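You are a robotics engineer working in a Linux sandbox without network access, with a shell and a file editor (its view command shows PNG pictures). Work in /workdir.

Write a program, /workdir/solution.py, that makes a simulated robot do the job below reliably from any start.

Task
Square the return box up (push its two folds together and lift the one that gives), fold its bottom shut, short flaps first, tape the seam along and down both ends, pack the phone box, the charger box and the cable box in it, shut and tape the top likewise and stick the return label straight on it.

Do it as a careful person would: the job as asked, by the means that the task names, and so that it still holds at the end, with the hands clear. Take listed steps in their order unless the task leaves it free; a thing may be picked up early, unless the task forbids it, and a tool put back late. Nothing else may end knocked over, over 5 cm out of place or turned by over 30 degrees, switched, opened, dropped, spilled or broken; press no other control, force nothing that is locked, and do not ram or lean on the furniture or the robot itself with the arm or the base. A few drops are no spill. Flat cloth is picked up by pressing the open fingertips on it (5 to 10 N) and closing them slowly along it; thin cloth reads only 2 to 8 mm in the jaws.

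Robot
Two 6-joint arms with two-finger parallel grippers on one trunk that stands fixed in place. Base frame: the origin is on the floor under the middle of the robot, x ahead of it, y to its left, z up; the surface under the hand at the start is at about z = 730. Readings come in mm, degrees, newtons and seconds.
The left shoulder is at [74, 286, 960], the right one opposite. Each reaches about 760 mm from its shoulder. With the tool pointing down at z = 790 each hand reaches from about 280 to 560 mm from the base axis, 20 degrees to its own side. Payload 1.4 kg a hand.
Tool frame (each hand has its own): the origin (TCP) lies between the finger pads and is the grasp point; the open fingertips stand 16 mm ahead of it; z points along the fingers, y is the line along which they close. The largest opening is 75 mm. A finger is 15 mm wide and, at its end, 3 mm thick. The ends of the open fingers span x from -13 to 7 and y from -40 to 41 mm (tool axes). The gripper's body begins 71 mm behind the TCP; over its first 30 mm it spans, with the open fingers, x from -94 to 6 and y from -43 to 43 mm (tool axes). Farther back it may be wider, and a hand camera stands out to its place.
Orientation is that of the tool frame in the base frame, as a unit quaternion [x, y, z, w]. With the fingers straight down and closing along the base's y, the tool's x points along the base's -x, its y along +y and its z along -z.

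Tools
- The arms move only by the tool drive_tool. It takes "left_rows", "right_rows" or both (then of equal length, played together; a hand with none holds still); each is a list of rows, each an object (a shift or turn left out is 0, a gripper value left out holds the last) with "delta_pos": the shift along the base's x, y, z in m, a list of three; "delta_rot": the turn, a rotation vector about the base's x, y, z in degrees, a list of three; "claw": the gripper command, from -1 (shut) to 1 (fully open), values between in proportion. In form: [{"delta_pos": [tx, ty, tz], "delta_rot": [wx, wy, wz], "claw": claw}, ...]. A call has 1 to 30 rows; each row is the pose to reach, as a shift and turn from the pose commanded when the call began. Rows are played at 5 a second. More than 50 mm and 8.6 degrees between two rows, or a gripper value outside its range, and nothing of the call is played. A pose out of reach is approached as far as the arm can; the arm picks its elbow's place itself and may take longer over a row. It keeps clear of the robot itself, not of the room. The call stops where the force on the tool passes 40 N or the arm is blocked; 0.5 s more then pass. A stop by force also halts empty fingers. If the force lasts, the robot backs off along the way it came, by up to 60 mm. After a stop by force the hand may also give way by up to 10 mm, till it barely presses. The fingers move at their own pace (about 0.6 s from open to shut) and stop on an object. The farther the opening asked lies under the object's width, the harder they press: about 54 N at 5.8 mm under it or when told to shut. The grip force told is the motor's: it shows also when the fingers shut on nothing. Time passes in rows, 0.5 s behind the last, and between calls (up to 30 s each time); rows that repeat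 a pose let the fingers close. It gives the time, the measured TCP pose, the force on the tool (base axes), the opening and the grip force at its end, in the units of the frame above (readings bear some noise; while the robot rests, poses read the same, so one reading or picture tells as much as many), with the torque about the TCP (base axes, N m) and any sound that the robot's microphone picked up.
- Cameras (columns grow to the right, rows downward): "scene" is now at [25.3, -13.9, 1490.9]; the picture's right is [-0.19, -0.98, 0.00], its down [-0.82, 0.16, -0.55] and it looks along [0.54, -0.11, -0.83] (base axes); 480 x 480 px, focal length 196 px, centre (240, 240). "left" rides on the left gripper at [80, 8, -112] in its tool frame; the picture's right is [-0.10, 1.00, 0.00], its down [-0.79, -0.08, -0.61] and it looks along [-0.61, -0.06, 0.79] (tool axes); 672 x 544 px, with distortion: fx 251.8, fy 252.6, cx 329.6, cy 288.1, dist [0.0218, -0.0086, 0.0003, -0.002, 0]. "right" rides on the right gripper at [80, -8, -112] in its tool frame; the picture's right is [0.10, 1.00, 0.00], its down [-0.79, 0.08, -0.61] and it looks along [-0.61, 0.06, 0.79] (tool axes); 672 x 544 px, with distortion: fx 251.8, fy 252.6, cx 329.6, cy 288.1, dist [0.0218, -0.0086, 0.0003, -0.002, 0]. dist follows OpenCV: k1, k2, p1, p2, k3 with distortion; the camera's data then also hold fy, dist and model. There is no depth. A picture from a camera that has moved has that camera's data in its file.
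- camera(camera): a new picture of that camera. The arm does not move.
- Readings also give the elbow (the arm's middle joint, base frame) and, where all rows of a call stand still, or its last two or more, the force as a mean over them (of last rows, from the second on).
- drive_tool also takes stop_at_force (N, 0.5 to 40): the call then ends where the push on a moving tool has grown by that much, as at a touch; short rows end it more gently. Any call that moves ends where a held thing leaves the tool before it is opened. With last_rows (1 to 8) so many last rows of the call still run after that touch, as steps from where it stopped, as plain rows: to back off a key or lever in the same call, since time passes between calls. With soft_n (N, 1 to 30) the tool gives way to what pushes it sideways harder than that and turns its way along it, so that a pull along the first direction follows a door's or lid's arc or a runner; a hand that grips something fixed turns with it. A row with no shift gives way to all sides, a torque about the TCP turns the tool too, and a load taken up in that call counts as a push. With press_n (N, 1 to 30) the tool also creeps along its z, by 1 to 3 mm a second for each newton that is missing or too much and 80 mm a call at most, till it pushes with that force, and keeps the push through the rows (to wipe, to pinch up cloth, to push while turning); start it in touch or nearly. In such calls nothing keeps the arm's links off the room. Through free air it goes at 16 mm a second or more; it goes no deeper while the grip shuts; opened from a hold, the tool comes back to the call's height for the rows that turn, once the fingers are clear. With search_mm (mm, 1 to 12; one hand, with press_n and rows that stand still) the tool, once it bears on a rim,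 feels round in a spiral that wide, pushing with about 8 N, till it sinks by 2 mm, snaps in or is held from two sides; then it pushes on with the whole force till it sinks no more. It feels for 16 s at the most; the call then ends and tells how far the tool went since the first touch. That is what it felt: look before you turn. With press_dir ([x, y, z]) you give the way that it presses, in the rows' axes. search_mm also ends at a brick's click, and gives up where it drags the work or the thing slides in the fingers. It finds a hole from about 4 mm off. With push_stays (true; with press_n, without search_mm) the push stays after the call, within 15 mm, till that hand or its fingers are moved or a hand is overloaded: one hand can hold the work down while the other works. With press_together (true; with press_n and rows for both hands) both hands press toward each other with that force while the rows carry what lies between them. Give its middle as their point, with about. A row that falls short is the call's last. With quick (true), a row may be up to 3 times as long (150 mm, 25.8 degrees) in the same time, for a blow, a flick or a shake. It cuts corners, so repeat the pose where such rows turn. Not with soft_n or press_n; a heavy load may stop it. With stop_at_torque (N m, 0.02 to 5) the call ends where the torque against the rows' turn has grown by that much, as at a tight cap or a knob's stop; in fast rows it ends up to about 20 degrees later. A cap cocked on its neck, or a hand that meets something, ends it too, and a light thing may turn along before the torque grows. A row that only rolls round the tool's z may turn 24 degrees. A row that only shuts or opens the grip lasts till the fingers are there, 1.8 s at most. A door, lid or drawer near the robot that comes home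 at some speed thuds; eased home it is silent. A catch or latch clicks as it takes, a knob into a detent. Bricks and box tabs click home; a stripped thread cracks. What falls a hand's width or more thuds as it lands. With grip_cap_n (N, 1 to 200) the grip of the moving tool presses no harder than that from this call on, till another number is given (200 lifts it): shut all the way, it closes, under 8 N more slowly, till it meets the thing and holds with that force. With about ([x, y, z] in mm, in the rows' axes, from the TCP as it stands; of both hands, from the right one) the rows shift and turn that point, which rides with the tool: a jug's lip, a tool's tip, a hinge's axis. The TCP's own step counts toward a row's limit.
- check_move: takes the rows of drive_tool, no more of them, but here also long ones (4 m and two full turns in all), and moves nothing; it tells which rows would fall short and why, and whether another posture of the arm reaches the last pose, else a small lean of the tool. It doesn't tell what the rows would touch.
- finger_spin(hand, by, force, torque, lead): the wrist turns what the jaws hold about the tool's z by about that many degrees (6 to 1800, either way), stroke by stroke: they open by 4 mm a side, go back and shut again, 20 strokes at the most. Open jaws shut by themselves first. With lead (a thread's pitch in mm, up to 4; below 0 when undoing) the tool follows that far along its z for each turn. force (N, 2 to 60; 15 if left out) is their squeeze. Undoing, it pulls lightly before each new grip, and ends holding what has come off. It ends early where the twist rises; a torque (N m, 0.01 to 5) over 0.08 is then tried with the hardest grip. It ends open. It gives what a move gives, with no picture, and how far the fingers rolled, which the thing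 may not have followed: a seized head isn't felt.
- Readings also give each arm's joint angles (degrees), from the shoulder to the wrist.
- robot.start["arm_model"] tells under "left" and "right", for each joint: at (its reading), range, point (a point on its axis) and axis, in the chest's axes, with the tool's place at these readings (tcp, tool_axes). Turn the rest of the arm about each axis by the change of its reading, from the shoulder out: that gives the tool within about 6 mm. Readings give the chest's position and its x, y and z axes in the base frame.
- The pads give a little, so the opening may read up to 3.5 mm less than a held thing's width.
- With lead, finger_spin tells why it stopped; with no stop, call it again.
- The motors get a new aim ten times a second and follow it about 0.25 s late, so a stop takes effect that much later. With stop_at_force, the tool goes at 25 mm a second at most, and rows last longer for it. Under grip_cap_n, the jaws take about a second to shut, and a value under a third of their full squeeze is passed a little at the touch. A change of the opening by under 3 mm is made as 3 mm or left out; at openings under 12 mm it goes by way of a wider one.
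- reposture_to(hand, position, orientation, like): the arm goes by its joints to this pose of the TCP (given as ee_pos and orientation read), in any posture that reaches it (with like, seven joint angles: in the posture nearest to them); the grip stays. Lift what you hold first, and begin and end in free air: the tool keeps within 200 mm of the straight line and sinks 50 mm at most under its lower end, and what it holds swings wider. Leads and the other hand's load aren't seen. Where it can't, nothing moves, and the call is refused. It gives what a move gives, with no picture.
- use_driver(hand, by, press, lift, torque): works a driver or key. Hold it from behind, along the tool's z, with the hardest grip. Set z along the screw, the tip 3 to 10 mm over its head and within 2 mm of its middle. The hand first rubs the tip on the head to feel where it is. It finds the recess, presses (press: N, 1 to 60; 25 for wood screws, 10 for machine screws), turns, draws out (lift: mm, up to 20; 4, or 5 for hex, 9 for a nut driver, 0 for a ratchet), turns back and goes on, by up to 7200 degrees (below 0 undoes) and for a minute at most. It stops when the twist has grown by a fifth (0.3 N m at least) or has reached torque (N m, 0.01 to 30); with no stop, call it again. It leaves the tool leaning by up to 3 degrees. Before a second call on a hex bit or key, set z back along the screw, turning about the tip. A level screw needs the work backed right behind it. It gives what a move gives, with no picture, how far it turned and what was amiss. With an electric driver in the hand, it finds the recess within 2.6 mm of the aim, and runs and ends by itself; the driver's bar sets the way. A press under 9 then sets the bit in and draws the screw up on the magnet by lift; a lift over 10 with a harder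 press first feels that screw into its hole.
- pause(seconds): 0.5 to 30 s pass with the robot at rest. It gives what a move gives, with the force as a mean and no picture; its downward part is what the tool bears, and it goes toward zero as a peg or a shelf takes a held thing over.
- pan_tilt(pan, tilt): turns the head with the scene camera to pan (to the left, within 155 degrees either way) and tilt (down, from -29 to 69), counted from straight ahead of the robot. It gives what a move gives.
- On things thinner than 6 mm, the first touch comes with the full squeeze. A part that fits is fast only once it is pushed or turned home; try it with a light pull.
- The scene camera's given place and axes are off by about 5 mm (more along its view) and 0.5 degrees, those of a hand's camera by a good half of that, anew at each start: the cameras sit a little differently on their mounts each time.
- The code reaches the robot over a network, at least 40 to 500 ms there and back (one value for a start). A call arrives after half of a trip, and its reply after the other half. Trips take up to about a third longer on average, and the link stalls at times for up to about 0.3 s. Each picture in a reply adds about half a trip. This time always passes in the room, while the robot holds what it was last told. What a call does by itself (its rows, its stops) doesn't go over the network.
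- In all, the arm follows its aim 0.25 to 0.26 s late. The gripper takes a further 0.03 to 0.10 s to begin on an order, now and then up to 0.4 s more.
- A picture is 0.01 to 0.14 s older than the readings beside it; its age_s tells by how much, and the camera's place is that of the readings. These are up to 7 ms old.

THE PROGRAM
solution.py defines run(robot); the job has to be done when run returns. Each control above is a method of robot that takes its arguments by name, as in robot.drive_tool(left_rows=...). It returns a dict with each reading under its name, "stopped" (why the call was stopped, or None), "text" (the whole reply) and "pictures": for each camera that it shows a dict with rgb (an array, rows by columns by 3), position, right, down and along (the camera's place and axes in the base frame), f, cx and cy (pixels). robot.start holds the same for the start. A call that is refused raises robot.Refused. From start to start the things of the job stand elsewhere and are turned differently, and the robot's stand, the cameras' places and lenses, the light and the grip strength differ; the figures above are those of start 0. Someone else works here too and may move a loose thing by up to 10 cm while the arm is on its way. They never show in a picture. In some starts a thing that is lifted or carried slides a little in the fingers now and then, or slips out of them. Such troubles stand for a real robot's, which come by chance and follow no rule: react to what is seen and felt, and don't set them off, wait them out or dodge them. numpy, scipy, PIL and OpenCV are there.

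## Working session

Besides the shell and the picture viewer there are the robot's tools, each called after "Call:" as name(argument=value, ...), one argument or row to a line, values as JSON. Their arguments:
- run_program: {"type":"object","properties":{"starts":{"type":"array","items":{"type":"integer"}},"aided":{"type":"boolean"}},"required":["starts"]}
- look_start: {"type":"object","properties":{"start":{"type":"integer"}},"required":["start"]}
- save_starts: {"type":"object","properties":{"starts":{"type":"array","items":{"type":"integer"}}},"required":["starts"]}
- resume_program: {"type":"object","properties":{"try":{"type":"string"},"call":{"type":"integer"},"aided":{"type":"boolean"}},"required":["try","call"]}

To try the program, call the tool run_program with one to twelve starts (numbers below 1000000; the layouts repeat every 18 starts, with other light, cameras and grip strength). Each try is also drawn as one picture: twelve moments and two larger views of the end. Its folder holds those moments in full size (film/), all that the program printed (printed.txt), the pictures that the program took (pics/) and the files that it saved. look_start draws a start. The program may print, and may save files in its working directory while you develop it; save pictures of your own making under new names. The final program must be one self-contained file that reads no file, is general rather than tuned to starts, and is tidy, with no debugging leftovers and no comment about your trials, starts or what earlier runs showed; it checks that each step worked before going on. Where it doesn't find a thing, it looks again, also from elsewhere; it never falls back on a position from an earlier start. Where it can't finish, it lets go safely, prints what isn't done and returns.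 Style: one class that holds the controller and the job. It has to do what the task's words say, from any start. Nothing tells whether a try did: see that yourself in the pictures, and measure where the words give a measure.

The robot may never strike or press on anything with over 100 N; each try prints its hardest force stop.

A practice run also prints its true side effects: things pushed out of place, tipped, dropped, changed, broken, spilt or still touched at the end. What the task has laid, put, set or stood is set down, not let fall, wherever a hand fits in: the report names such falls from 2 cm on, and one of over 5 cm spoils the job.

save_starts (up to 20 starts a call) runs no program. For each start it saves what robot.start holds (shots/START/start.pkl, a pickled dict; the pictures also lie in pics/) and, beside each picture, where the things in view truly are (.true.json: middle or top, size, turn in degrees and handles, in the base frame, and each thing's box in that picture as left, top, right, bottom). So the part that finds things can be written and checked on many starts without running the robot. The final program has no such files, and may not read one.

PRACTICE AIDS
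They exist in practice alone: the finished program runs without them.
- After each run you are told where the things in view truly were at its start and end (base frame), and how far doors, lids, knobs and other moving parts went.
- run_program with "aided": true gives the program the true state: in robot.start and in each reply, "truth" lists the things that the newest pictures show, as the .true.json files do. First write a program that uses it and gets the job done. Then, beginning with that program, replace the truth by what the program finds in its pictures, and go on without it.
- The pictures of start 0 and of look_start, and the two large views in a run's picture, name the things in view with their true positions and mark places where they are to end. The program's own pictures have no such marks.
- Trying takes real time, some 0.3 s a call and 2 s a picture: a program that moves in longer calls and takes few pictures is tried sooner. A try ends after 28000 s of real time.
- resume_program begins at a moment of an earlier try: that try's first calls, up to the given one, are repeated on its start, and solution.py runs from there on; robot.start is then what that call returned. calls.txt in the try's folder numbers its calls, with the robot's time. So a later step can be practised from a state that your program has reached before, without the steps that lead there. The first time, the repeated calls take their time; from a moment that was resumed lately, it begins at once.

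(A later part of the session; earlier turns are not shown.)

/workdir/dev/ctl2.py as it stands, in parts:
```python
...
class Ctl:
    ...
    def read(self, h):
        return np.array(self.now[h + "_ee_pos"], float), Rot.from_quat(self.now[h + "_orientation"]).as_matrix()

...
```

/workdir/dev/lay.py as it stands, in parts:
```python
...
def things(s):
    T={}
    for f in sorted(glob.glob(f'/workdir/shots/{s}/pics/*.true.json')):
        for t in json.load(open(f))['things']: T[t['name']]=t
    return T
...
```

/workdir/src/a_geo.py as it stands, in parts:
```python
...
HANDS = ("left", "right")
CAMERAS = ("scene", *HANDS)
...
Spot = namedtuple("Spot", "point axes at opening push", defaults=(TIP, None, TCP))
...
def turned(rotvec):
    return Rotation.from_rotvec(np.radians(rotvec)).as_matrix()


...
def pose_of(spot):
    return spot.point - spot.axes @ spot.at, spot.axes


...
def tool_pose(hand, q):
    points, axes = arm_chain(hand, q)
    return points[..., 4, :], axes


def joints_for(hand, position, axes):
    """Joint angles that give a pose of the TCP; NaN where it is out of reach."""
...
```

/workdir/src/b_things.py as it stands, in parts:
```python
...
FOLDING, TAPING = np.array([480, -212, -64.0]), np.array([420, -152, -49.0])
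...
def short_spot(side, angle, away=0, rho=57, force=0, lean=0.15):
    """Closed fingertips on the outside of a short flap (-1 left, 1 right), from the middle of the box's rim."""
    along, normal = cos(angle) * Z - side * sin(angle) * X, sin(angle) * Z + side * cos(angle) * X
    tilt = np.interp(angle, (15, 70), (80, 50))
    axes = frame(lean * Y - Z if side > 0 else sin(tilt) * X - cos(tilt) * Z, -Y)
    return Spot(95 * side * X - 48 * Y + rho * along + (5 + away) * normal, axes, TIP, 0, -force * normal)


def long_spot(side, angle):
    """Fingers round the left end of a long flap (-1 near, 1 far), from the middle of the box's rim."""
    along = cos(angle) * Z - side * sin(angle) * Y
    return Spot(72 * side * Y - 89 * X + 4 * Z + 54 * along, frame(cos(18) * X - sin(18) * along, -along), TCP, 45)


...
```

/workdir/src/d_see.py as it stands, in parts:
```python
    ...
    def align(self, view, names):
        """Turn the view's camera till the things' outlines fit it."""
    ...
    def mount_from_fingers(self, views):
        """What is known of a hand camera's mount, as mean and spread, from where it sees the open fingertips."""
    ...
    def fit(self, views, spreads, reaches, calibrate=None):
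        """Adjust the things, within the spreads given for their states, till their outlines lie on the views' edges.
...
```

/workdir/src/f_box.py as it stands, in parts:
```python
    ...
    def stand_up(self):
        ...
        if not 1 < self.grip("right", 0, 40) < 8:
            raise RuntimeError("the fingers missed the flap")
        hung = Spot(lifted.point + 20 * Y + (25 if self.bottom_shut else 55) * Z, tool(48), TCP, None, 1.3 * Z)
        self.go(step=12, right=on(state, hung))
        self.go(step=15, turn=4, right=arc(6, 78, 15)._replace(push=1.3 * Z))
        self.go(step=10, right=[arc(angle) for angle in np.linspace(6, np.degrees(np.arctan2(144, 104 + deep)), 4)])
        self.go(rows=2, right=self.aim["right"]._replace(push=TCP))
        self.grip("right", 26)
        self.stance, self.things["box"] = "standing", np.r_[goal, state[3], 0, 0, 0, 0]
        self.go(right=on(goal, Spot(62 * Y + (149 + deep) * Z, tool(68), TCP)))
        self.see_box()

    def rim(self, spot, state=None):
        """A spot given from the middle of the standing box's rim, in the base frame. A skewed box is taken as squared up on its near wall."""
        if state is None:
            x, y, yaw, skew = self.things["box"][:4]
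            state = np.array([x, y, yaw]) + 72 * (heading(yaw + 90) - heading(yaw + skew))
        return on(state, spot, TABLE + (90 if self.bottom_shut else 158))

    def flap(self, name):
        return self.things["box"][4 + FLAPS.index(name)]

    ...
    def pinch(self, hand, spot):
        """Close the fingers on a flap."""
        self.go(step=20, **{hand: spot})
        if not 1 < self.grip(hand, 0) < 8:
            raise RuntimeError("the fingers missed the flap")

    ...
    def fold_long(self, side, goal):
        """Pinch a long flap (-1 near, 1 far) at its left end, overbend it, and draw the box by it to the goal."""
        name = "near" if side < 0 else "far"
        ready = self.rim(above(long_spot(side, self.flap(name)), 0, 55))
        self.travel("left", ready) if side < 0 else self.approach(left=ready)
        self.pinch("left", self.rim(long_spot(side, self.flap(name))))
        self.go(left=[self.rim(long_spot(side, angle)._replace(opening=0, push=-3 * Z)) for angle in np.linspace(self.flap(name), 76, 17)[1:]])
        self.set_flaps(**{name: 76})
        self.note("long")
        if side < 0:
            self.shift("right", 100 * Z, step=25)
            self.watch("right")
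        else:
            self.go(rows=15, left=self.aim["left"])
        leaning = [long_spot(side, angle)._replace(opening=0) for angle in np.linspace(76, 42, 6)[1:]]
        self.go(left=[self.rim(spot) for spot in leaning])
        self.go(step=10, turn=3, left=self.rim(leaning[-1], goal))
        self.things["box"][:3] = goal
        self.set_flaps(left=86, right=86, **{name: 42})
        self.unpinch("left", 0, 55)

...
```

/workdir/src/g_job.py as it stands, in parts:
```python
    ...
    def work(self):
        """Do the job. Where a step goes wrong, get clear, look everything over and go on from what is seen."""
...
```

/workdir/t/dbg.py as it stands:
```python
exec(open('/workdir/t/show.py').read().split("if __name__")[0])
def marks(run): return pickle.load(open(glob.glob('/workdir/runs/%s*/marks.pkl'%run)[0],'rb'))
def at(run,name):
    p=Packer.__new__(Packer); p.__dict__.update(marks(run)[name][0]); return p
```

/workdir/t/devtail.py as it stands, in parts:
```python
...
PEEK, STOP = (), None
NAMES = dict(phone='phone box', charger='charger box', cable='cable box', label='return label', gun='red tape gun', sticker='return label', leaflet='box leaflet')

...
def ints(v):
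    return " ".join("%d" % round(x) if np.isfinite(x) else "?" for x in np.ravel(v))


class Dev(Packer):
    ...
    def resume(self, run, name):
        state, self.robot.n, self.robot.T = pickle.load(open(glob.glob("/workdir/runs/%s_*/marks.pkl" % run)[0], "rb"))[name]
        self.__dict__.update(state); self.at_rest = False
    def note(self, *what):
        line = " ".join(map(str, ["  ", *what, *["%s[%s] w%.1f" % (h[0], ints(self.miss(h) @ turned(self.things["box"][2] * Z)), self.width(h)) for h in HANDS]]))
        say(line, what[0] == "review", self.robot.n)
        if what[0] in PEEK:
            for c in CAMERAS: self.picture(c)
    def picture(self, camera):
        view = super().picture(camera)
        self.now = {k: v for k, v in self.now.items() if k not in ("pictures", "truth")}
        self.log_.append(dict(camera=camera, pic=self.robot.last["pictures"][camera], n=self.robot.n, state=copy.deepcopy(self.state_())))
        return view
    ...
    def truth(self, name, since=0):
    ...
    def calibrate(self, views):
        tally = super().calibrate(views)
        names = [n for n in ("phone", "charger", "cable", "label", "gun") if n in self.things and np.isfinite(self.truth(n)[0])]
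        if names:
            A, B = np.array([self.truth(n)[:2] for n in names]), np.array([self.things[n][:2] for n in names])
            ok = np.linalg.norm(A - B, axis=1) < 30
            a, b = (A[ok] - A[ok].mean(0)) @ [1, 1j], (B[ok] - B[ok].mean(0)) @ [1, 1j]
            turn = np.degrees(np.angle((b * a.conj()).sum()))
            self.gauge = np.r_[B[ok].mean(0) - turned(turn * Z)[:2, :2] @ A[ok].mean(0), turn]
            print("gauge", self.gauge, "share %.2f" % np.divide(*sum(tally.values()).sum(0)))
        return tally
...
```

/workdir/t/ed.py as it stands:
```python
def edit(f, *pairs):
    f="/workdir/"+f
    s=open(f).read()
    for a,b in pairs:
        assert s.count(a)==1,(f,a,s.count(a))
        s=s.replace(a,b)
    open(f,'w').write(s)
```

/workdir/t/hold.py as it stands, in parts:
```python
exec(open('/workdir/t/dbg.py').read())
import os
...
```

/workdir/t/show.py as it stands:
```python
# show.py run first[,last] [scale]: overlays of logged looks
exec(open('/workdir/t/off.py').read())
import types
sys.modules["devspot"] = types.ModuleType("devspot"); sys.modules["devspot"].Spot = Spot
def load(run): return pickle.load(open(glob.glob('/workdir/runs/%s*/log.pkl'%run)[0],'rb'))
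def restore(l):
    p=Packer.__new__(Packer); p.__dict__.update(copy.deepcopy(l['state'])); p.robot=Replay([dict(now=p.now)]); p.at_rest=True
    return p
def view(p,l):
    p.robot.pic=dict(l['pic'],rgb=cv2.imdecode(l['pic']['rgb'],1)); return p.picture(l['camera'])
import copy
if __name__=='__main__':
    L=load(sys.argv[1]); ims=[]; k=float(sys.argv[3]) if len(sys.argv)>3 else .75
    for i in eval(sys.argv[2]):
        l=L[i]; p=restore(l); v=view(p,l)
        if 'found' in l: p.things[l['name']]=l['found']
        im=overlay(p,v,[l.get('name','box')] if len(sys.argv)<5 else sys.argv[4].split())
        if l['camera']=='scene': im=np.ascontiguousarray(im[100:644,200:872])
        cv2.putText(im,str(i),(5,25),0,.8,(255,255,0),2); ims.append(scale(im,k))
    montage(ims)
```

View /workdir/tmp/a.png

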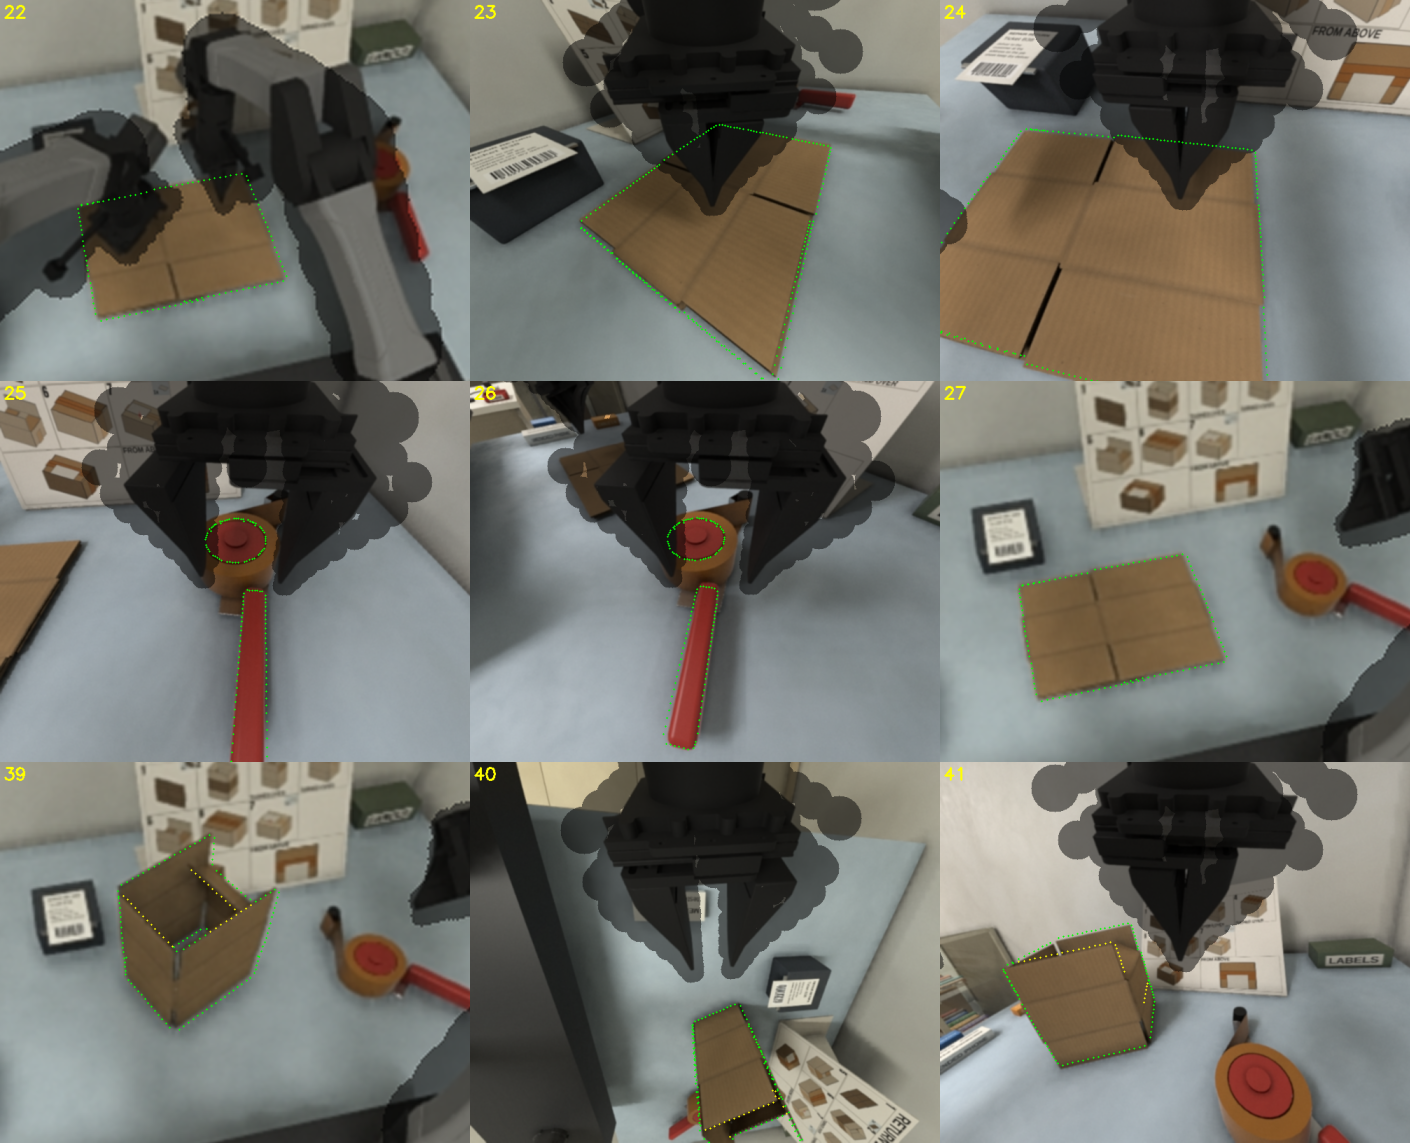

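```bash
cd /workdir; cat > t/e1.py <<'EOF'
from ed import edit
edit('src/f_box.py',
('''        self.pinch("left", self.rim(long_spot(side, self.flap(name))))
''','''        self.pinch("left", self.rim(long_spot(side, self.flap(name))))
        self.note("pinched")
'''))
edit('t/devtail.py',('''            for c in CAMERAS: self.picture(c)
''','''            for c in CAMERAS: self.picture(c)
            print("peek#%d" % (len(self.log_) - 3), "truth", ints(self.truth("box", self.robot.n - 4)), "mine", ints(self.things["box"]))
'''))
EOF
PYTHONPATH=t python3 t/e1.py; cat > t/s2.py <<'EOF'

RESUME, LOUD, RETRY, PEEK, STOP = ("108_start37", "crease0"), True, 0, ("held", "pinched", "long"), "seal0"
def script(p):
    p.work()
EOF
sed -i 's|"/workdir/runs/%s_\*/marks.pkl" % run|"/workdir/runs/%s/marks.pkl" % run|' t/devtail.py; grep -n marks.pkl t/devtail.py; ./mk s2
```

```text
53:        state, self.robot.n, self.robot.T = pickle.load(open(glob.glob("/workdir/runs/%s/marks.pkl" % run)[0], "rb"))[name]
145:        pickle.dump(p.marks_, open("marks.pkl", "wb"))
1888 solution.py
```

Call:
resume_program(
  try="108_start37",
  call=170,
  aided=true,
)

```text
start 37: the program ran to its end; ended at 316 s after 9 calls; force stops 0; side effects: wc carton right bottom is still touched; wc carton front bottom is still touched; picture: runs/109_start37/film.png
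truly, at the start (base frame, mm): return box middle [358.0, -168.0, 732.0], turned -122.0 degrees; phone box middle [478.0, 89.0, 745.0], turned -159.0 degrees; return box inside top [325.0, -147.0, 803.0], turned -122.0 degrees; charger box middle [328.0, 98.0, 747.0], turned -152.0 degrees; cable box middle [525.0, 236.0, 743.0], turned -3.0 degrees; return label middle [622.0, 25.0, 805.0], turned -89.0 degrees; return box left wall middle [371.0, -147.0, 738.0], turned to 2.0 degrees (shut 90.0, open 0.0); return box back wall middle [283.0, -286.0, 741.0], turned to 178.0 degrees (shut 90.0, open 0.0); return box left top flap middle [437.0, -188.0, 738.0], turned to 0.0 degrees (shut 90.0, open 0.0); return box front top flap middle [427.0, -211.0, 732.0], turned to 0.0 degrees (shut 90.0, open 0.0); return box left bottom flap middle [306.0, -106.0, 738.0], turned to 0.0 degrees (shut 90.0, open 0.0); return box front bottom flap middle [289.0, -125.0, 732.0], turned to 0.0 degrees (shut 90.0, open 0.0); return box back top flap middle [352.0, -330.0, 741.0], turned to 0.0 degrees (shut 90.0, open 0.0); return box back bottom flap middle [215.0, -243.0, 741.0], turned to 0.0 degrees (shut 90.0, open 0.0); label feeder middle [648.0, 26.0, 767.0], turned -89.0 degrees; red tape gun middle [462.0, -545.0, 759.0], turned -10.0 degrees
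truly, at the end (base frame, mm): return box middle [435.0, -207.0, 846.0], turned -63.0 degrees; phone box middle [339.0, 216.0, 745.0], turned -179.0 degrees; return box inside top [499.0, -174.0, 886.0], turned -63.0 degrees; charger box middle [339.0, 303.0, 747.0], turned -179.0 degrees; cable box middle [525.0, 236.0, 743.0], turned -3.0 degrees; return label middle [622.0, 25.0, 805.0], turned -89.0 degrees; return box right bottom flap middle [527.0, -233.0, 912.0], turned to 48.1 degrees (shut 90.0, open 0.0); return box front bottom flap middle [435.0, -208.0, 928.0], turned to -0.9 degrees (shut 90.0, open 0.0); return box right wall middle [541.0, -256.0, 846.0], turned to 94.2 degrees (shut 90.0, open 0.0); return box left bottom flap middle [452.0, -84.0, 924.0], turned to 0.0 degrees (shut 90.0, open 0.0); return box left wall middle [452.0, -84.0, 847.0], turned to 94.2 degrees (shut 90.0, open 0.0); return box back bottom flap middle [559.0, -132.0, 928.0], turned to -1.4 degrees (shut 90.0, open 0.0); return box right top flap middle [541.0, -256.0, 769.0], turned to -0.0 degrees (shut 90.0, open 0.0); return box back wall middle [558.0, -132.0, 846.0], turned to 85.8 degrees (shut 90.0, open 0.0); return box front top flap middle [435.0, -207.0, 765.0], turned to -0.8 degrees (shut 90.0, open 0.0); return box left top flap middle [452.0, -84.0, 769.0], turned to 0.5 degrees (shut 90.0, open 0.0)
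truly, parts that move: return box left wall turns from 90 (shut) to 0 (open) degrees: 2 at the start, 2 to 135 on the way, 94.2 at the end; return box back wall turns from 90 (shut) to 0 (open) degrees: 178 at the start, 45 to 178 on the way, 85.8 at the end; return box left top flap turns from 90 (shut) to 0 (open) degrees: 0 at the start, 0 to 0.5 on the way, 0.5 at the end; return box front top flap turns from 90 (shut) to 0 (open) degrees: 0 at the start, -0.8 to 3.3 on the way, -0.8 at the end; return box left bottom flap turns from 90 (shut) to 0 (open) degrees: 0 at the start, 0 to 0 on the way, 0 at the end; return box front bottom flap turns from 90 (shut) to 0 (open) degrees: 0 at the start, -0.9 to 0.5 on the way, -0.9 at the end; return box back top flap turns from 90 (shut) to 0 (open) degrees: 0 at the start, 0 to 0.1 on the way, 0.1 at the end; return box back bottom flap turns from 90 (shut) to 0 (open) degrees: 0 at the start, -29.1 to 6 on the way, -1.4 at the end
@ crease0 170
look#0 box  494 -193 -63 79 -1 2 3 -2 | err 4 -1 1 -1 -1 2 2 -1 | exp -5 -2 -1 | 0.97 67
   short l[-1 0 3] w2.6 r[38 11 25] w0.0
TROUBLE 179 RuntimeError('the right hand lost the short flap') ['crease:1378', 'crease_right:1327', 'press_short:1319', 'expect:1167']
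ERR 179 KeyboardInterrupt() [('script', 1888), ('work', 1672), ('attempt', 1867)]
end 179 t316 cpu 2 pics 1 11:37:00 11:45:41
```

```bash
cd /workdir; ls runs/109_start37/film; python3 - <<'EOF'
import cv2,glob,numpy as np
im=cv2.imread('runs/109_start37/film.png'); print(im.shape)
cv2.imwrite('tmp/a.png',cv2.resize(im[600:],None,fx=1.2,fy=1.2))
EOF
```

```text
00_0s.png
01_17s.png
02_36s.png
03_60s.png
04_78s.png
05_106s.png
06_135s.png
07_166s.png
08_197s.png
09_231s.png
10_277s.png
11_316s.png
(1000, 1280, 3)
```

View /workdir/tmp/a.png

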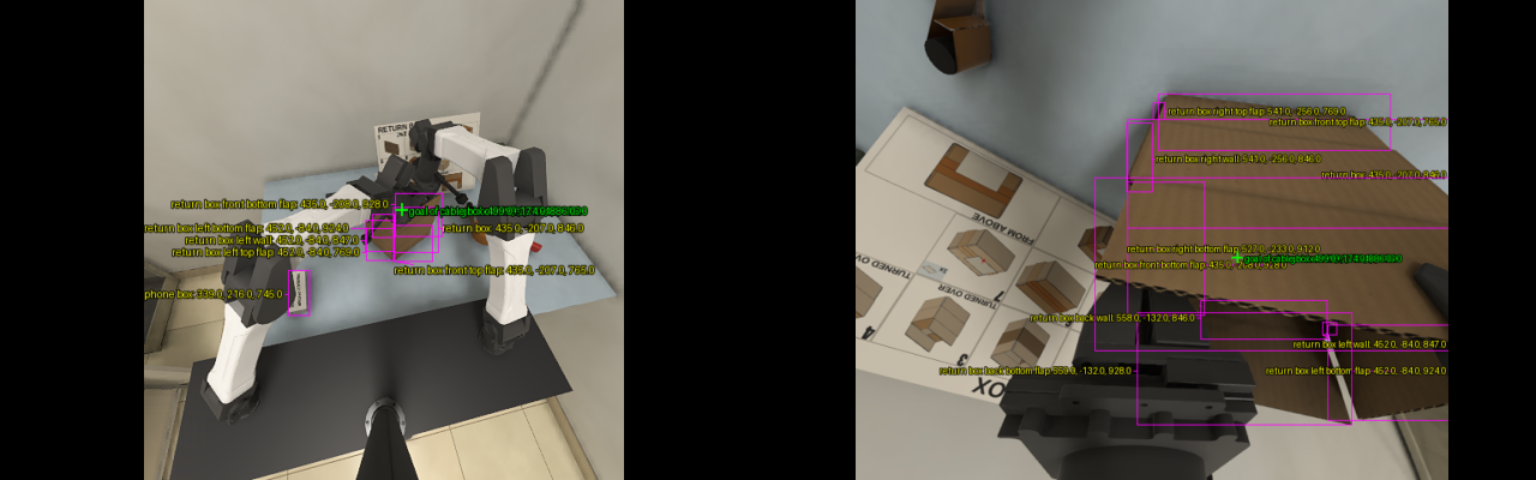

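```bash
cd /workdir; ls t dev | head -120 | tr '\n' ' '
```

```text
dev: base.py camlib.py ctl0.py ctl1.py ctl2.py dry.py e1.py e10.py e11.py e12.py e13.py e14.py e15.py e16.py e17.py e18.py e19.py e2.py e20.py e21.py e22.py e23.py e24.py e25.py e26.py e27.py e28.py e29.py e3.py e30.py e31.py e32.py e33.py e34.py e35.py e36.py e37.py e38.py e39.py e4.py e40.py e41.py e42.py e43.py e44.py e45.py e46.py e5.py e6.py e7.py e8.py e9.py edgefit.py errmodel.py ev.py geo.py kin.py lay.py lg.py lg2.py lg3.py lib.py lv.py mk pr.sh t1.py t2.py t3.py t4.py t5.py t6.py t7.py t8.py v.py  t: cal.py col.py collect.py data.py dbg.py devtail.py e1.py ed.py fake.py hold.py mont.py off.py pick_views.py plan.py reg.py rim.py room.py s1.py s2.py show.py t1.py t10.py t11.py t2.py t3.py t4.py t5.py t6.py t7.py t8.py t9.py 
```

```bash
cd /workdir; cat > t/cal.py <<'EOF'
exec(open('/workdir/t/dbg.py').read())
import re
NAMES = dict(phone='phone box', charger='charger box', cable='cable box', label='return label', gun='red tape gun', leaflet='box leaflet')
def survey_views(L):
    p=restore(L[14]); vs=[]
    for l in L[:15]:
        p.__dict__.update({k:copy.deepcopy(l['state'][k]) for k in ('now','aim','opening')}); vs.append(view(p,l))
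    return p,vs
def spots(p):
    p.stance='standing'; out={}
    p.things['box']=np.r_[FOLDING,90,0,0,0,0]
    out['R short']=('right',p.rim(short_spot(1,30))); out['L short']=('left',p.rim(short_spot(-1,30)))
    out['R hold']=('right',p.rim(Spot(30*Y,short_spot(1,50,lean=.45).axes)))
    out['L long']=('left',p.rim(long_spot(-1,0))); out['L long76']=('left',p.rim(long_spot(-1,76)))
    return out
for r in sys.argv[1:]:
    L=load(r); mine=at(r,'square_up0'); s=int(r.split('start')[1])%18
    p,vs=survey_views(L); put(p,TRUE[s]); p.offsets=copy.deepcopy(mine.offsets); p.mounts=copy.deepcopy(mine.mounts)
    mounts = {hand: p.mount_from_fingers([v for v in vs if v.camera == hand]) for hand in HANDS}; mounts["scene"] = np.zeros(6), np.array([2, 2, 4, 0.2, 0.2, 0.2])
    p.offsets={h:np.zeros(6) for h in HANDS}; p.mounts={c:np.zeros(6) for c in CAMERAS}
    p.things['leaflet']=mine.things['leaflet'].copy()
    spreads={n:np.pad([.3,.3,.3] if n in TRUE[s] and n!='leaflet' else [15,15,6],(0,len(st)-3)) for n,st in p.things.items()}
    keep={n:st.copy() for n,st in p.things.items()}
    for reaches in ((12, 8, 5, 3), (5, 3, 2, 2)):
        for v in vs[1:]:
            v.nudge[:] = 0; p.align(v, [n for n in p.things if n not in ("gun", "leaflet")])
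        t=p.fit(vs,spreads,reaches,mounts)
    print(r,'share %.2f'%np.divide(*sum(t.values()).sum(0)),'nudge rms',np.array([v.nudge for v in vs[1:]]).std(0).round(2))
    for h in HANDS: print('  ',h,'true',p.offsets[h].round(1),p.mounts[h].round(1),'mine',mine.offsets[h].round(1),mine.mounts[h].round(1))
    names=['phone','charger','cable','label','gun','box']
    print('   things mine-true',*[(mine.things[n][:2]-p.things[n][:2]).round() for n in names], p.mounts['scene'].round(1))
    A,B=(np.array([x.things[n][:2] for n in names]) for x in (p,mine))
    a,b=(A-A.mean(0))@[1,1j],(B-B.mean(0))@[1,1j]; turn=np.degrees(np.angle((b*a.conj()).sum())); R=turned(turn*Z); sh=np.r_[B.mean(0)-R[:2,:2]@A.mean(0),0]
    line='   tip error uwz:'
    for k,(h,sp) in spots(p).items():
        q=joints_for(h,*pose_of(sp))-mine.offsets[h]+p.offsets[h]; pos,ax=tool_pose(h,q)
        line+=' %s %s'%(k,((R@(pos+ax@sp.at)+sh-sp.point)@turned(FOLDING[2]*Z)).round().astype(int))
    print(line)
EOF
time python3 t/cal.py 108_start37 108_start36 108_start39 108_start42 108_start44 108_start7 107_start2 107_start4 107_start5
```

```text
108_start37 share 0.78 nudge rms [0.8  1.75 0.71 0.28 0.19 0.15]
   left true [-0.7  0.4 -1.7  3.2 -0.4  0.9] [1.5 3.8 6.2 0.3 0.1 0.1] mine [ 0.4 -0.3 -0.3  2.8 -0.5  1.4] [1.7 4.3 4.3 0.1 0.2 0.1]
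   right true [-1.4  1.6 -2.5  5.6  0.4  1.3] [ 3.2 -3.2  9.   0.3  0.  -0.1] mine [-1.3  0.2  0.2  4.8  0.5  1.7] [ 2.7 -2.9  7.6  0.2 -0.  -0. ]
   things mine-true [-12.  -6.] [-11.  -4.] [-11.  -6.] [-13.  -7.] [-15.   0.] [-15.  -4.] [-0.2  0.8 -1.4 -0.1 -0.   0.1]
   tip error uwz: R short [ 2 -9  2] L short [ 0 -1  2] R hold [ 1 -6  3] L long [ 1 -1  3] L long76 [-1 -1  0]
108_start36 share 0.88 nudge rms [0.27 0.29 0.53 0.11 0.1  0.13]
   left true [ 0.3 -0.2 -0.5  0.1  1.  -2.8] [-1.9 -1.4 -0.8  0.  -0.   0. ] mine [ 0.5 -0.1 -0.7  0.2  1.  -2.8] [-1.9 -1.5 -0.7  0.  -0.   0. ]
   right true [ 0.2  0.3 -1.4  1.2  1.1  3.4] [ 0.9 -0.1 -3.1  0.1  0.1  0. ] mine [ 0.1 -0.  -0.9  1.   1.1  3.4] [ 0.9  0.2 -3.4  0.1  0.1 -0. ]
   things mine-true [ 0. -1.] [-1. -2.] [-0. -1.] [-1. -1.] [1. 2.] [-1. -2.] [-0.8 -0.6 -0.3  0.1 -0.1 -0. ]
   tip error uwz: R short [1 1 0] L short [0 1 0] R hold [0 1 0] L long [0 1 0] L long76 [0 1 0]
108_start39 share 0.83 nudge rms [0.8  0.66 0.79 0.23 0.13 0.17]
   left true [-1.   0.7 -1.8  3.9 -0.3 -1.4] [ 0.9 -1.8  4.9  0.2 -0.1  0.1] mine [-0.9  0.  -0.3  3.7 -0.3 -0.9] [ 1.  -1.4  2.6  0.  -0.   0. ]
   right true [ 0.4  0.9 -2.3  2.7  1.7 -3. ] [ 1.9 -1.5  2.6  0.2  0.2 -0.1] mine [ 1.3  0.6 -1.5  2.6  1.7 -2.8] [ 1.7 -1.1  1.1  0.1  0.1 -0. ]
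   things mine-true [-12.   4.] [-9.  3.] [-9.  5.] [-10.   7.] [-1.  4.] [-7.  2.] [ 0.6  0.4  2.  -0.1  0.1  0.1]
   tip error uwz: R short [ 2 -4  1] L short [ 0 -3  3] R hold [ 1 -3  1] L long [ 1 -3  3] L long76 [-2 -2  1]
108_start42 share 0.82 nudge rms [0.51 0.55 0.42 0.15 0.14 0.12]
   left true [ 0.3  0.  -1.1  1.5  1.8  0.1] [-2.2 -0.8  6.8  0.2  0.1  0.1] mine [ 1.  -0.3 -0.1  1.   1.8  0.5] [-2.  -0.7  6.3  0.1  0.1  0. ]
   right true [-0.6  0.8 -2.3  3.3  0.7  1.2] [ 4.4 -4.6  9.6  0.2  0.2 -0. ] mine [-0.4  0.4 -1.1  3.1  0.6  1.6] [ 4.1 -4.1  8.2  0.1  0.1  0. ]
   things mine-true [-9. -5.] [-7. -2.] [-8. -3.] [-9. -3.] [-8.  7.] [-9. -2.] [-0.2 -2.2 -1.6  0.4 -0.  -0. ]
   tip error uwz: R short [ 1 -5  2] L short [-1  0  2] R hold [ 1 -4  3] L long [0 0 3] L long76 [-1  0  1]
108_start44 share 0.85 nudge rms [1.65 2.62 1.21 0.19 0.21 0.14]
   left true [-0.8  1.7 -3.2  5.6  1.5 -1.5] [ 1.8 -3.2  9.6  0.2 -0.   0.3] mine [-1.   0.4 -0.8  5.2  1.6 -0.8] [ 2.2 -2.8  6.8  0.1 -0.   0.1]
   right true [-0.2  0.9 -2.3  2.2  0.2  1.6] [ 0.6  0.1  1.   0.1  0.  -0.1] mine [ 1.2  0.3 -1.3  1.9  0.2  1.9] [ 0.6  0.2 -0.4 -0.1  0.  -0.1]
   things mine-true [-15.   8.] [-10.   6.] [-12.   8.] [-12.  11.] [ 2. 10.] [-7.  9.] [-0.3  0.5  1.6 -0.1 -0.1  0. ]
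   tip error uwz: R short [ 1 -3  1] L short [-1 -4  2] R hold [ 1 -2  1] L long [ 1 -5  4] L long76 [-3 -4  0]
108_start7 share 0.89 nudge rms [0.35 0.61 0.67 0.1  0.11 0.15]
   left true [-0.7  0.6 -1.6  1.9 -1.2 -0.8] [2.  3.1 0.5 0.2 0.1 0.1] mine [-0.8  0.3 -1.   1.6 -1.2 -0.7] [2.1 3.3 0.3 0.2 0.1 0.1]
   right true [-0.   0.2 -0.9  0.5  0.   0.4] [ 0.3  1.5  1.  -0.1 -0.1 -0.1] mine [ 0.2  0.1 -0.7  0.3 -0.   0.5] [ 0.5  1.3  1.4 -0.1 -0.1 -0.2]
   things mine-true [-3.  2.] [-1.  2.] [-1.  2.] [-2.  3.] [3. 7.] [-1.  2.] [ 0.3 -2.3 -2.6  0.4  0.1 -0. ]
   tip error uwz: R short [0 1 0] L short [0 0 1] R hold [-1  1  0] L long [0 0 1] L long76 [0 0 0]
107_start2 share 0.83 nudge rms [0.58 0.62 0.5  0.2  0.11 0.17]
   left true [-0.8  0.6 -2.   2.5 -1.2 -4.1] [ 0.6 -2.1  4.2  0.3 -0.2 -0. ] mine [-1.6  0.3 -1.4  2.3 -1.2 -4.2] [ 0.7 -1.8  3.2  0.2 -0.2 -0. ]
   right true [ 0.2 -1.4  1.3 -2.5 -0.6  0.2] [ 2.1 -1.4 -5.9 -0.1 -0.2 -0. ] mine [ 0.8 -0.6  0.1 -2.2 -0.6  0.1] [ 2.3 -1.7 -5.5 -0.  -0.2 -0.1]
   things mine-true [-2.  7.] [2. 9.] [-2.  9.] [-0. 10.] [10. 20.] [2. 5.] [ 0.3  1.2 -2.8 -0.2  0.  -0.1]
   tip error uwz: R short [-3  5  1] L short [-2  0  1] R hold [-3  4  0] L long [-2  0  1] L long76 [-3  0  0]
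107_start4 share 0.83 nudge rms [0.49 0.34 0.41 0.2  0.13 0.16]
   left true [-0.3  0.1 -1.1  1.7  0.4  1.3] [-1.9 -3.  -0.2  0.4 -0.1 -0. ] mine [-0.  -0.2 -0.4  1.5  0.5  1.5] [-1.7 -2.5 -0.6  0.3 -0.1 -0.1]
   right true [-0.7  0.1 -1.2  2.4  0.2  1.5] [2.2 0.  5.5 0.2 0.1 0. ] mine [-0.5 -0.1 -0.5  2.3  0.1  1.8] [2.  0.2 5.3 0.2 0.1 0.1]
   things mine-true [-5. -0.] [-5.  0.] [-4. -0.] [-5. -1.] [-0.  3.] [-4. -1.] [ 1.2  0.7  0.  -0.1  0.2  0.1]
   tip error uwz: R short [ 1 -2  2] L short [1 1 1] R hold [ 1 -1  2] L long [1 0 2] L long76 [0 1 1]
107_start5 share 0.87 nudge rms [0.4  0.65 0.86 0.21 0.06 0.1 ]
   left true [ 0.6 -0.5 -0.3  0.3  2.3 -0. ] [ 1.1 -0.   6.8  0.2 -0.  -0. ] mine [-0.1 -0.4 -0.4  0.3  2.3  0. ] [ 1.1 -0.1  7.1  0.2 -0.  -0. ]
   right true [ 0.2 -0.7 -0.2 -1.  -0.6 -1.5] [-0.   0.5 -4.3 -0.3 -0.1 -0. ] mine [ 0.5  0.1 -1.4 -0.8 -0.8 -1.5] [ 0.6  0.2 -2.2 -0.1 -0.  -0.2]
   things mine-true [5. 2.] [5. 4.] [5. 6.] [4. 7.] [15. 13.] [7. 6.] [ 1.5  0.1  0.9 -0.   0.2  0. ]
   tip error uwz: R short [-1  5  0] L short [-1  1  0] R hold [-1  4  0] L long [-1  1  0] L long76 [-1  1  0]
real	0m52.304s
user	0m58.889s
sys	0m0.747s
```

```bash
cd /workdir; cat > t/cal2.py <<'EOF'
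exec(open('/workdir/t/cal.py').read().split('for r in sys.argv')[0])
for r in sys.argv[1:]:
    L=load(r); mine=at(r,'square_up0'); s=int(r.split('start')[1])%18
    print(r,[(l['camera'],round(l['pic']['f'],1),round(l['pic'].get('fy',0),1),round(l['pic']['cx'],1),round(l['pic']['cy'],1),np.round(l['pic'].get('dist',[0]),3).tolist()) for l in (L[0],L[1],L[8])])
    for e in (-6,-3,0,3,6):
        p,vs=survey_views(L); put(p,TRUE[s])
        for v in vs[1:]: v.focal=v.focal*(1+e/100)
        mounts = {hand: p.mount_from_fingers([v for v in vs if v.camera == hand]) for hand in HANDS}; mounts["scene"] = np.zeros(6), np.array([2, 2, 4, 0.2, 0.2, 0.2])
        p.offsets={h:np.zeros(6) for h in HANDS}; p.mounts={c:np.zeros(6) for c in CAMERAS}
        p.things['leaflet']=mine.things['leaflet'].copy()
        spreads={n:np.pad([.3,.3,.3] if n in TRUE[s] and n!='leaflet' else [15,15,6],(0,len(st)-3)) for n,st in p.things.items()}
        for reaches in ((12, 8, 5, 3), (5, 3, 2, 2)):
            for v in vs[1:]:
                v.nudge[:] = 0; p.align(v, [n for n in p.things if n not in ("gun", "leaflet")])
            t=p.fit(vs,spreads,reaches,mounts)
        T=sum(t.values())
        for h,sl in (('left',slice(1,8)),('right',slice(8,15))):
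            print('  e',e,h,'share %.2f'%np.divide(*T[sl].sum(0)),'nudge',np.sqrt((np.array([v.nudge for v in vs[sl]])**2).reshape(-1,2,3).mean((0,2))).round(2),p.offsets[h].round(1),p.mounts[h][:3].round(1),mounts[h][0][:3].round(1))
EOF
python3 t/cal2.py 108_start37 108_start44 107_start2 | awk '/start/{print; next}{print | "sort -k3,3 -s"} /e 6 right/{close("sort -k3,3 -s")}'
```

```text
108_start37 [('scene', 229.5, 0, 240.0, 240.0, [0]), ('left', 251.8, 252.6, 329.6, 288.1, [0.022, -0.009, 0.0, -0.002, 0.0]), ('right', 251.8, 252.6, 329.6, 288.1, [0.022, -0.009, 0.0, -0.002, 0.0])]
  e -6 left share 0.72 nudge [0.96 0.28] [-0.6  0.7 -1.2  2.5 -0.3  1.2] [ 1.1  3.3 18.6] [ 1.7  4.2 14.7]
  e -3 left share 0.79 nudge [0.68 0.18] [-0.6  0.6 -1.6  3.  -0.3  1.1] [ 1.3  3.7 12.3] [ 1.7  4.2 10.4]
  e 0 left share 0.81 nudge [0.58 0.13] [-0.7  0.4 -1.7  3.2 -0.4  0.9] [1.5 3.8 6.2] [1.7 4.2 6.2]
  e 3 left share 0.78 nudge [0.58 0.16] [-0.8  0.1 -1.5  3.2 -0.5  0.9] [1.7 3.9 0.7] [1.7 4.2 2.1]
  e 6 left share 0.69 nudge [0.52 0.2 ] [-0.8 -0.2 -1.4  3.2 -0.5  0.7] [ 2.   4.  -4.8] [ 1.7  4.2 -2.1]
  e -6 right share 0.62 nudge [1.74 0.37] [-1.5  1.2 -1.1  4.1  0.4  1.4] [ 2.9 -2.8 19.7] [ 2.6 -2.3 14.9]
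  e -3 right share 0.68 nudge [2.04 0.32] [-1.4  1.3 -1.6  4.7  0.4  1.3] [ 3.1 -3.2 14.5] [ 2.7 -2.3 10.7]
  e 0 right share 0.72 nudge [1.68 0.28] [-1.4  1.6 -2.5  5.6  0.4  1.3] [ 3.2 -3.2  9. ] [ 2.7 -2.3  6.6]
  e 3 right share 0.71 nudge [1.3  0.32] [-1.3  1.4 -2.5  5.7  0.4  1.4] [ 3.2 -2.7  3.1] [ 2.7 -2.3  2.4]
  e 6 right share 0.71 nudge [1.42 0.34] [-1.4  1.7 -3.5  6.5  0.4  1.2] [ 2.9 -3.1 -2. ] [ 2.7 -2.3 -1.7]
108_start44 [('scene', 230.3, 0, 240.0, 240.0, [0]), ('left', 251.8, 252.6, 329.6, 288.1, [0.022, -0.009, 0.0, -0.002, 0.0]), ('right', 251.8, 252.6, 329.6, 288.1, [0.022, -0.009, 0.0, -0.002, 0.0])]
  e -6 left share 0.70 nudge [3.37 0.39] [-0.7  1.6 -2.4  5.   2.1 -1. ] [ 1.8 -3.3 19.6] [ 2.6 -2.6 14.4]
  e -3 left share 0.78 nudge [2.43 0.32] [-0.7  1.7 -3.2  5.7  1.9 -1.1] [ 1.7 -3.3 15. ] [ 2.6 -2.6 10.2]
  e 0 left share 0.81 nudge [2.78 0.24] [-0.8  1.7 -3.2  5.6  1.5 -1.5] [ 1.8 -3.2  9.6] [ 2.6 -2.6  6.1]
  e 3 left share 0.78 nudge [2.14 0.23] [-0.8  1.5 -3.2  5.8  1.4 -1.7] [ 2.1 -3.1  2.8] [ 2.5 -2.6  1.9]
  e 6 left share 0.74 nudge [0.76 0.37] [-0.9  1.3 -3.2  6.   1.3 -1.7] [ 2.2 -2.9 -3.1] [ 2.5 -2.6 -2.3]
  e -6 right share 0.70 nudge [0.52 0.17] [-0.3  0.2 -0.6  0.6  0.3  1.3] [ 0.4 -0.3 13.6] [ 0.1  0.  11. ]
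  e -3 right share 0.80 nudge [0.37 0.12] [-0.2  0.3 -1.   1.1  0.2  1.3] [ 0.3 -0.2  6.8] [0.1 0.1 6.6]
  e 0 right share 0.89 nudge [0.42 0.1 ] [-0.2  0.9 -2.3  2.2  0.2  1.6] [0.6 0.1 1. ] [0.1 0.  2.2]
  e 3 right share 0.85 nudge [0.58 0.17] [-0.2  0.9 -2.7  2.6  0.2  1.4] [ 0.4  0.2 -4.8] [ 0.1  0.  -2. ]
  e 6 right share 0.74 nudge [0.65 0.25] [-0.2  0.7 -3.2  3.2  0.2  1.3] [  0.3   0.2 -10.9] [ 0.2  0.1 -6.5]
107_start2 [('scene', 229.1, 0, 240.0, 240.0, [0]), ('left', 251.8, 252.6, 329.6, 288.1, [0.022, -0.009, 0.0, -0.002, 0.0]), ('right', 251.8, 252.6, 329.6, 288.1, [0.022, -0.009, 0.0, -0.002, 0.0])]
  e -6 left share 0.72 nudge [1.14 0.26] [-0.7  0.4 -0.8  1.2 -1.  -3.8] [ 0.1 -2.3 16.2] [ 0.9 -1.7 11.3]
  e -3 left share 0.82 nudge [1.06 0.2 ] [-0.7  0.6 -1.4  1.8 -1.1 -4. ] [ 0.4 -2.1 10.4] [ 0.9 -1.8  7. ]
  e 0 left share 0.84 nudge [0.59 0.15] [-0.8  0.6 -2.   2.5 -1.2 -4.1] [ 0.6 -2.1  4.2] [ 0.8 -1.8  2.7]
  e 3 left share 0.82 nudge [0.45 0.14] [-1.   0.3 -2.1  2.8 -1.3 -4.3] [ 0.7 -2.  -3. ] [ 0.8 -1.7 -1.5]
  e 6 left share 0.73 nudge [0.59 0.17] [-1.1  0.3 -2.5  3.3 -1.4 -4.4] [ 0.7 -1.9 -9.2] [ 0.8 -1.7 -5.9]
  e -6 right share 0.74 nudge [0.66 0.22] [ 0.2 -1.1  1.6 -3.1 -0.4  0.5] [ 2.2 -1.7  6.9] [ 2.4 -2.   4.2]
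  e -3 right share 0.80 nudge [0.49 0.17] [ 0.2 -1.2  1.5 -2.8 -0.4  0.4] [ 2.3 -1.6  0.1] [ 2.4 -1.9 -0.3]
  e 0 right share 0.82 nudge [0.57 0.17] [ 0.2 -1.4  1.3 -2.5 -0.6  0.2] [ 2.1 -1.4 -5.9] [ 2.4 -1.9 -4.7]
  e 3 right share 0.79 nudge [0.73 0.23] [ 0.1 -1.4  0.7 -1.9 -0.6  0. ] [  1.9  -1.5 -12.9] [ 2.5 -2.  -9.2]
  e 6 right share 0.72 nudge [0.96 0.29] [ 0.1 -1.5  0.4 -1.5 -0.5 -0. ] [  1.9  -1.6 -19.1] [  2.5  -1.9 -13.7]
```

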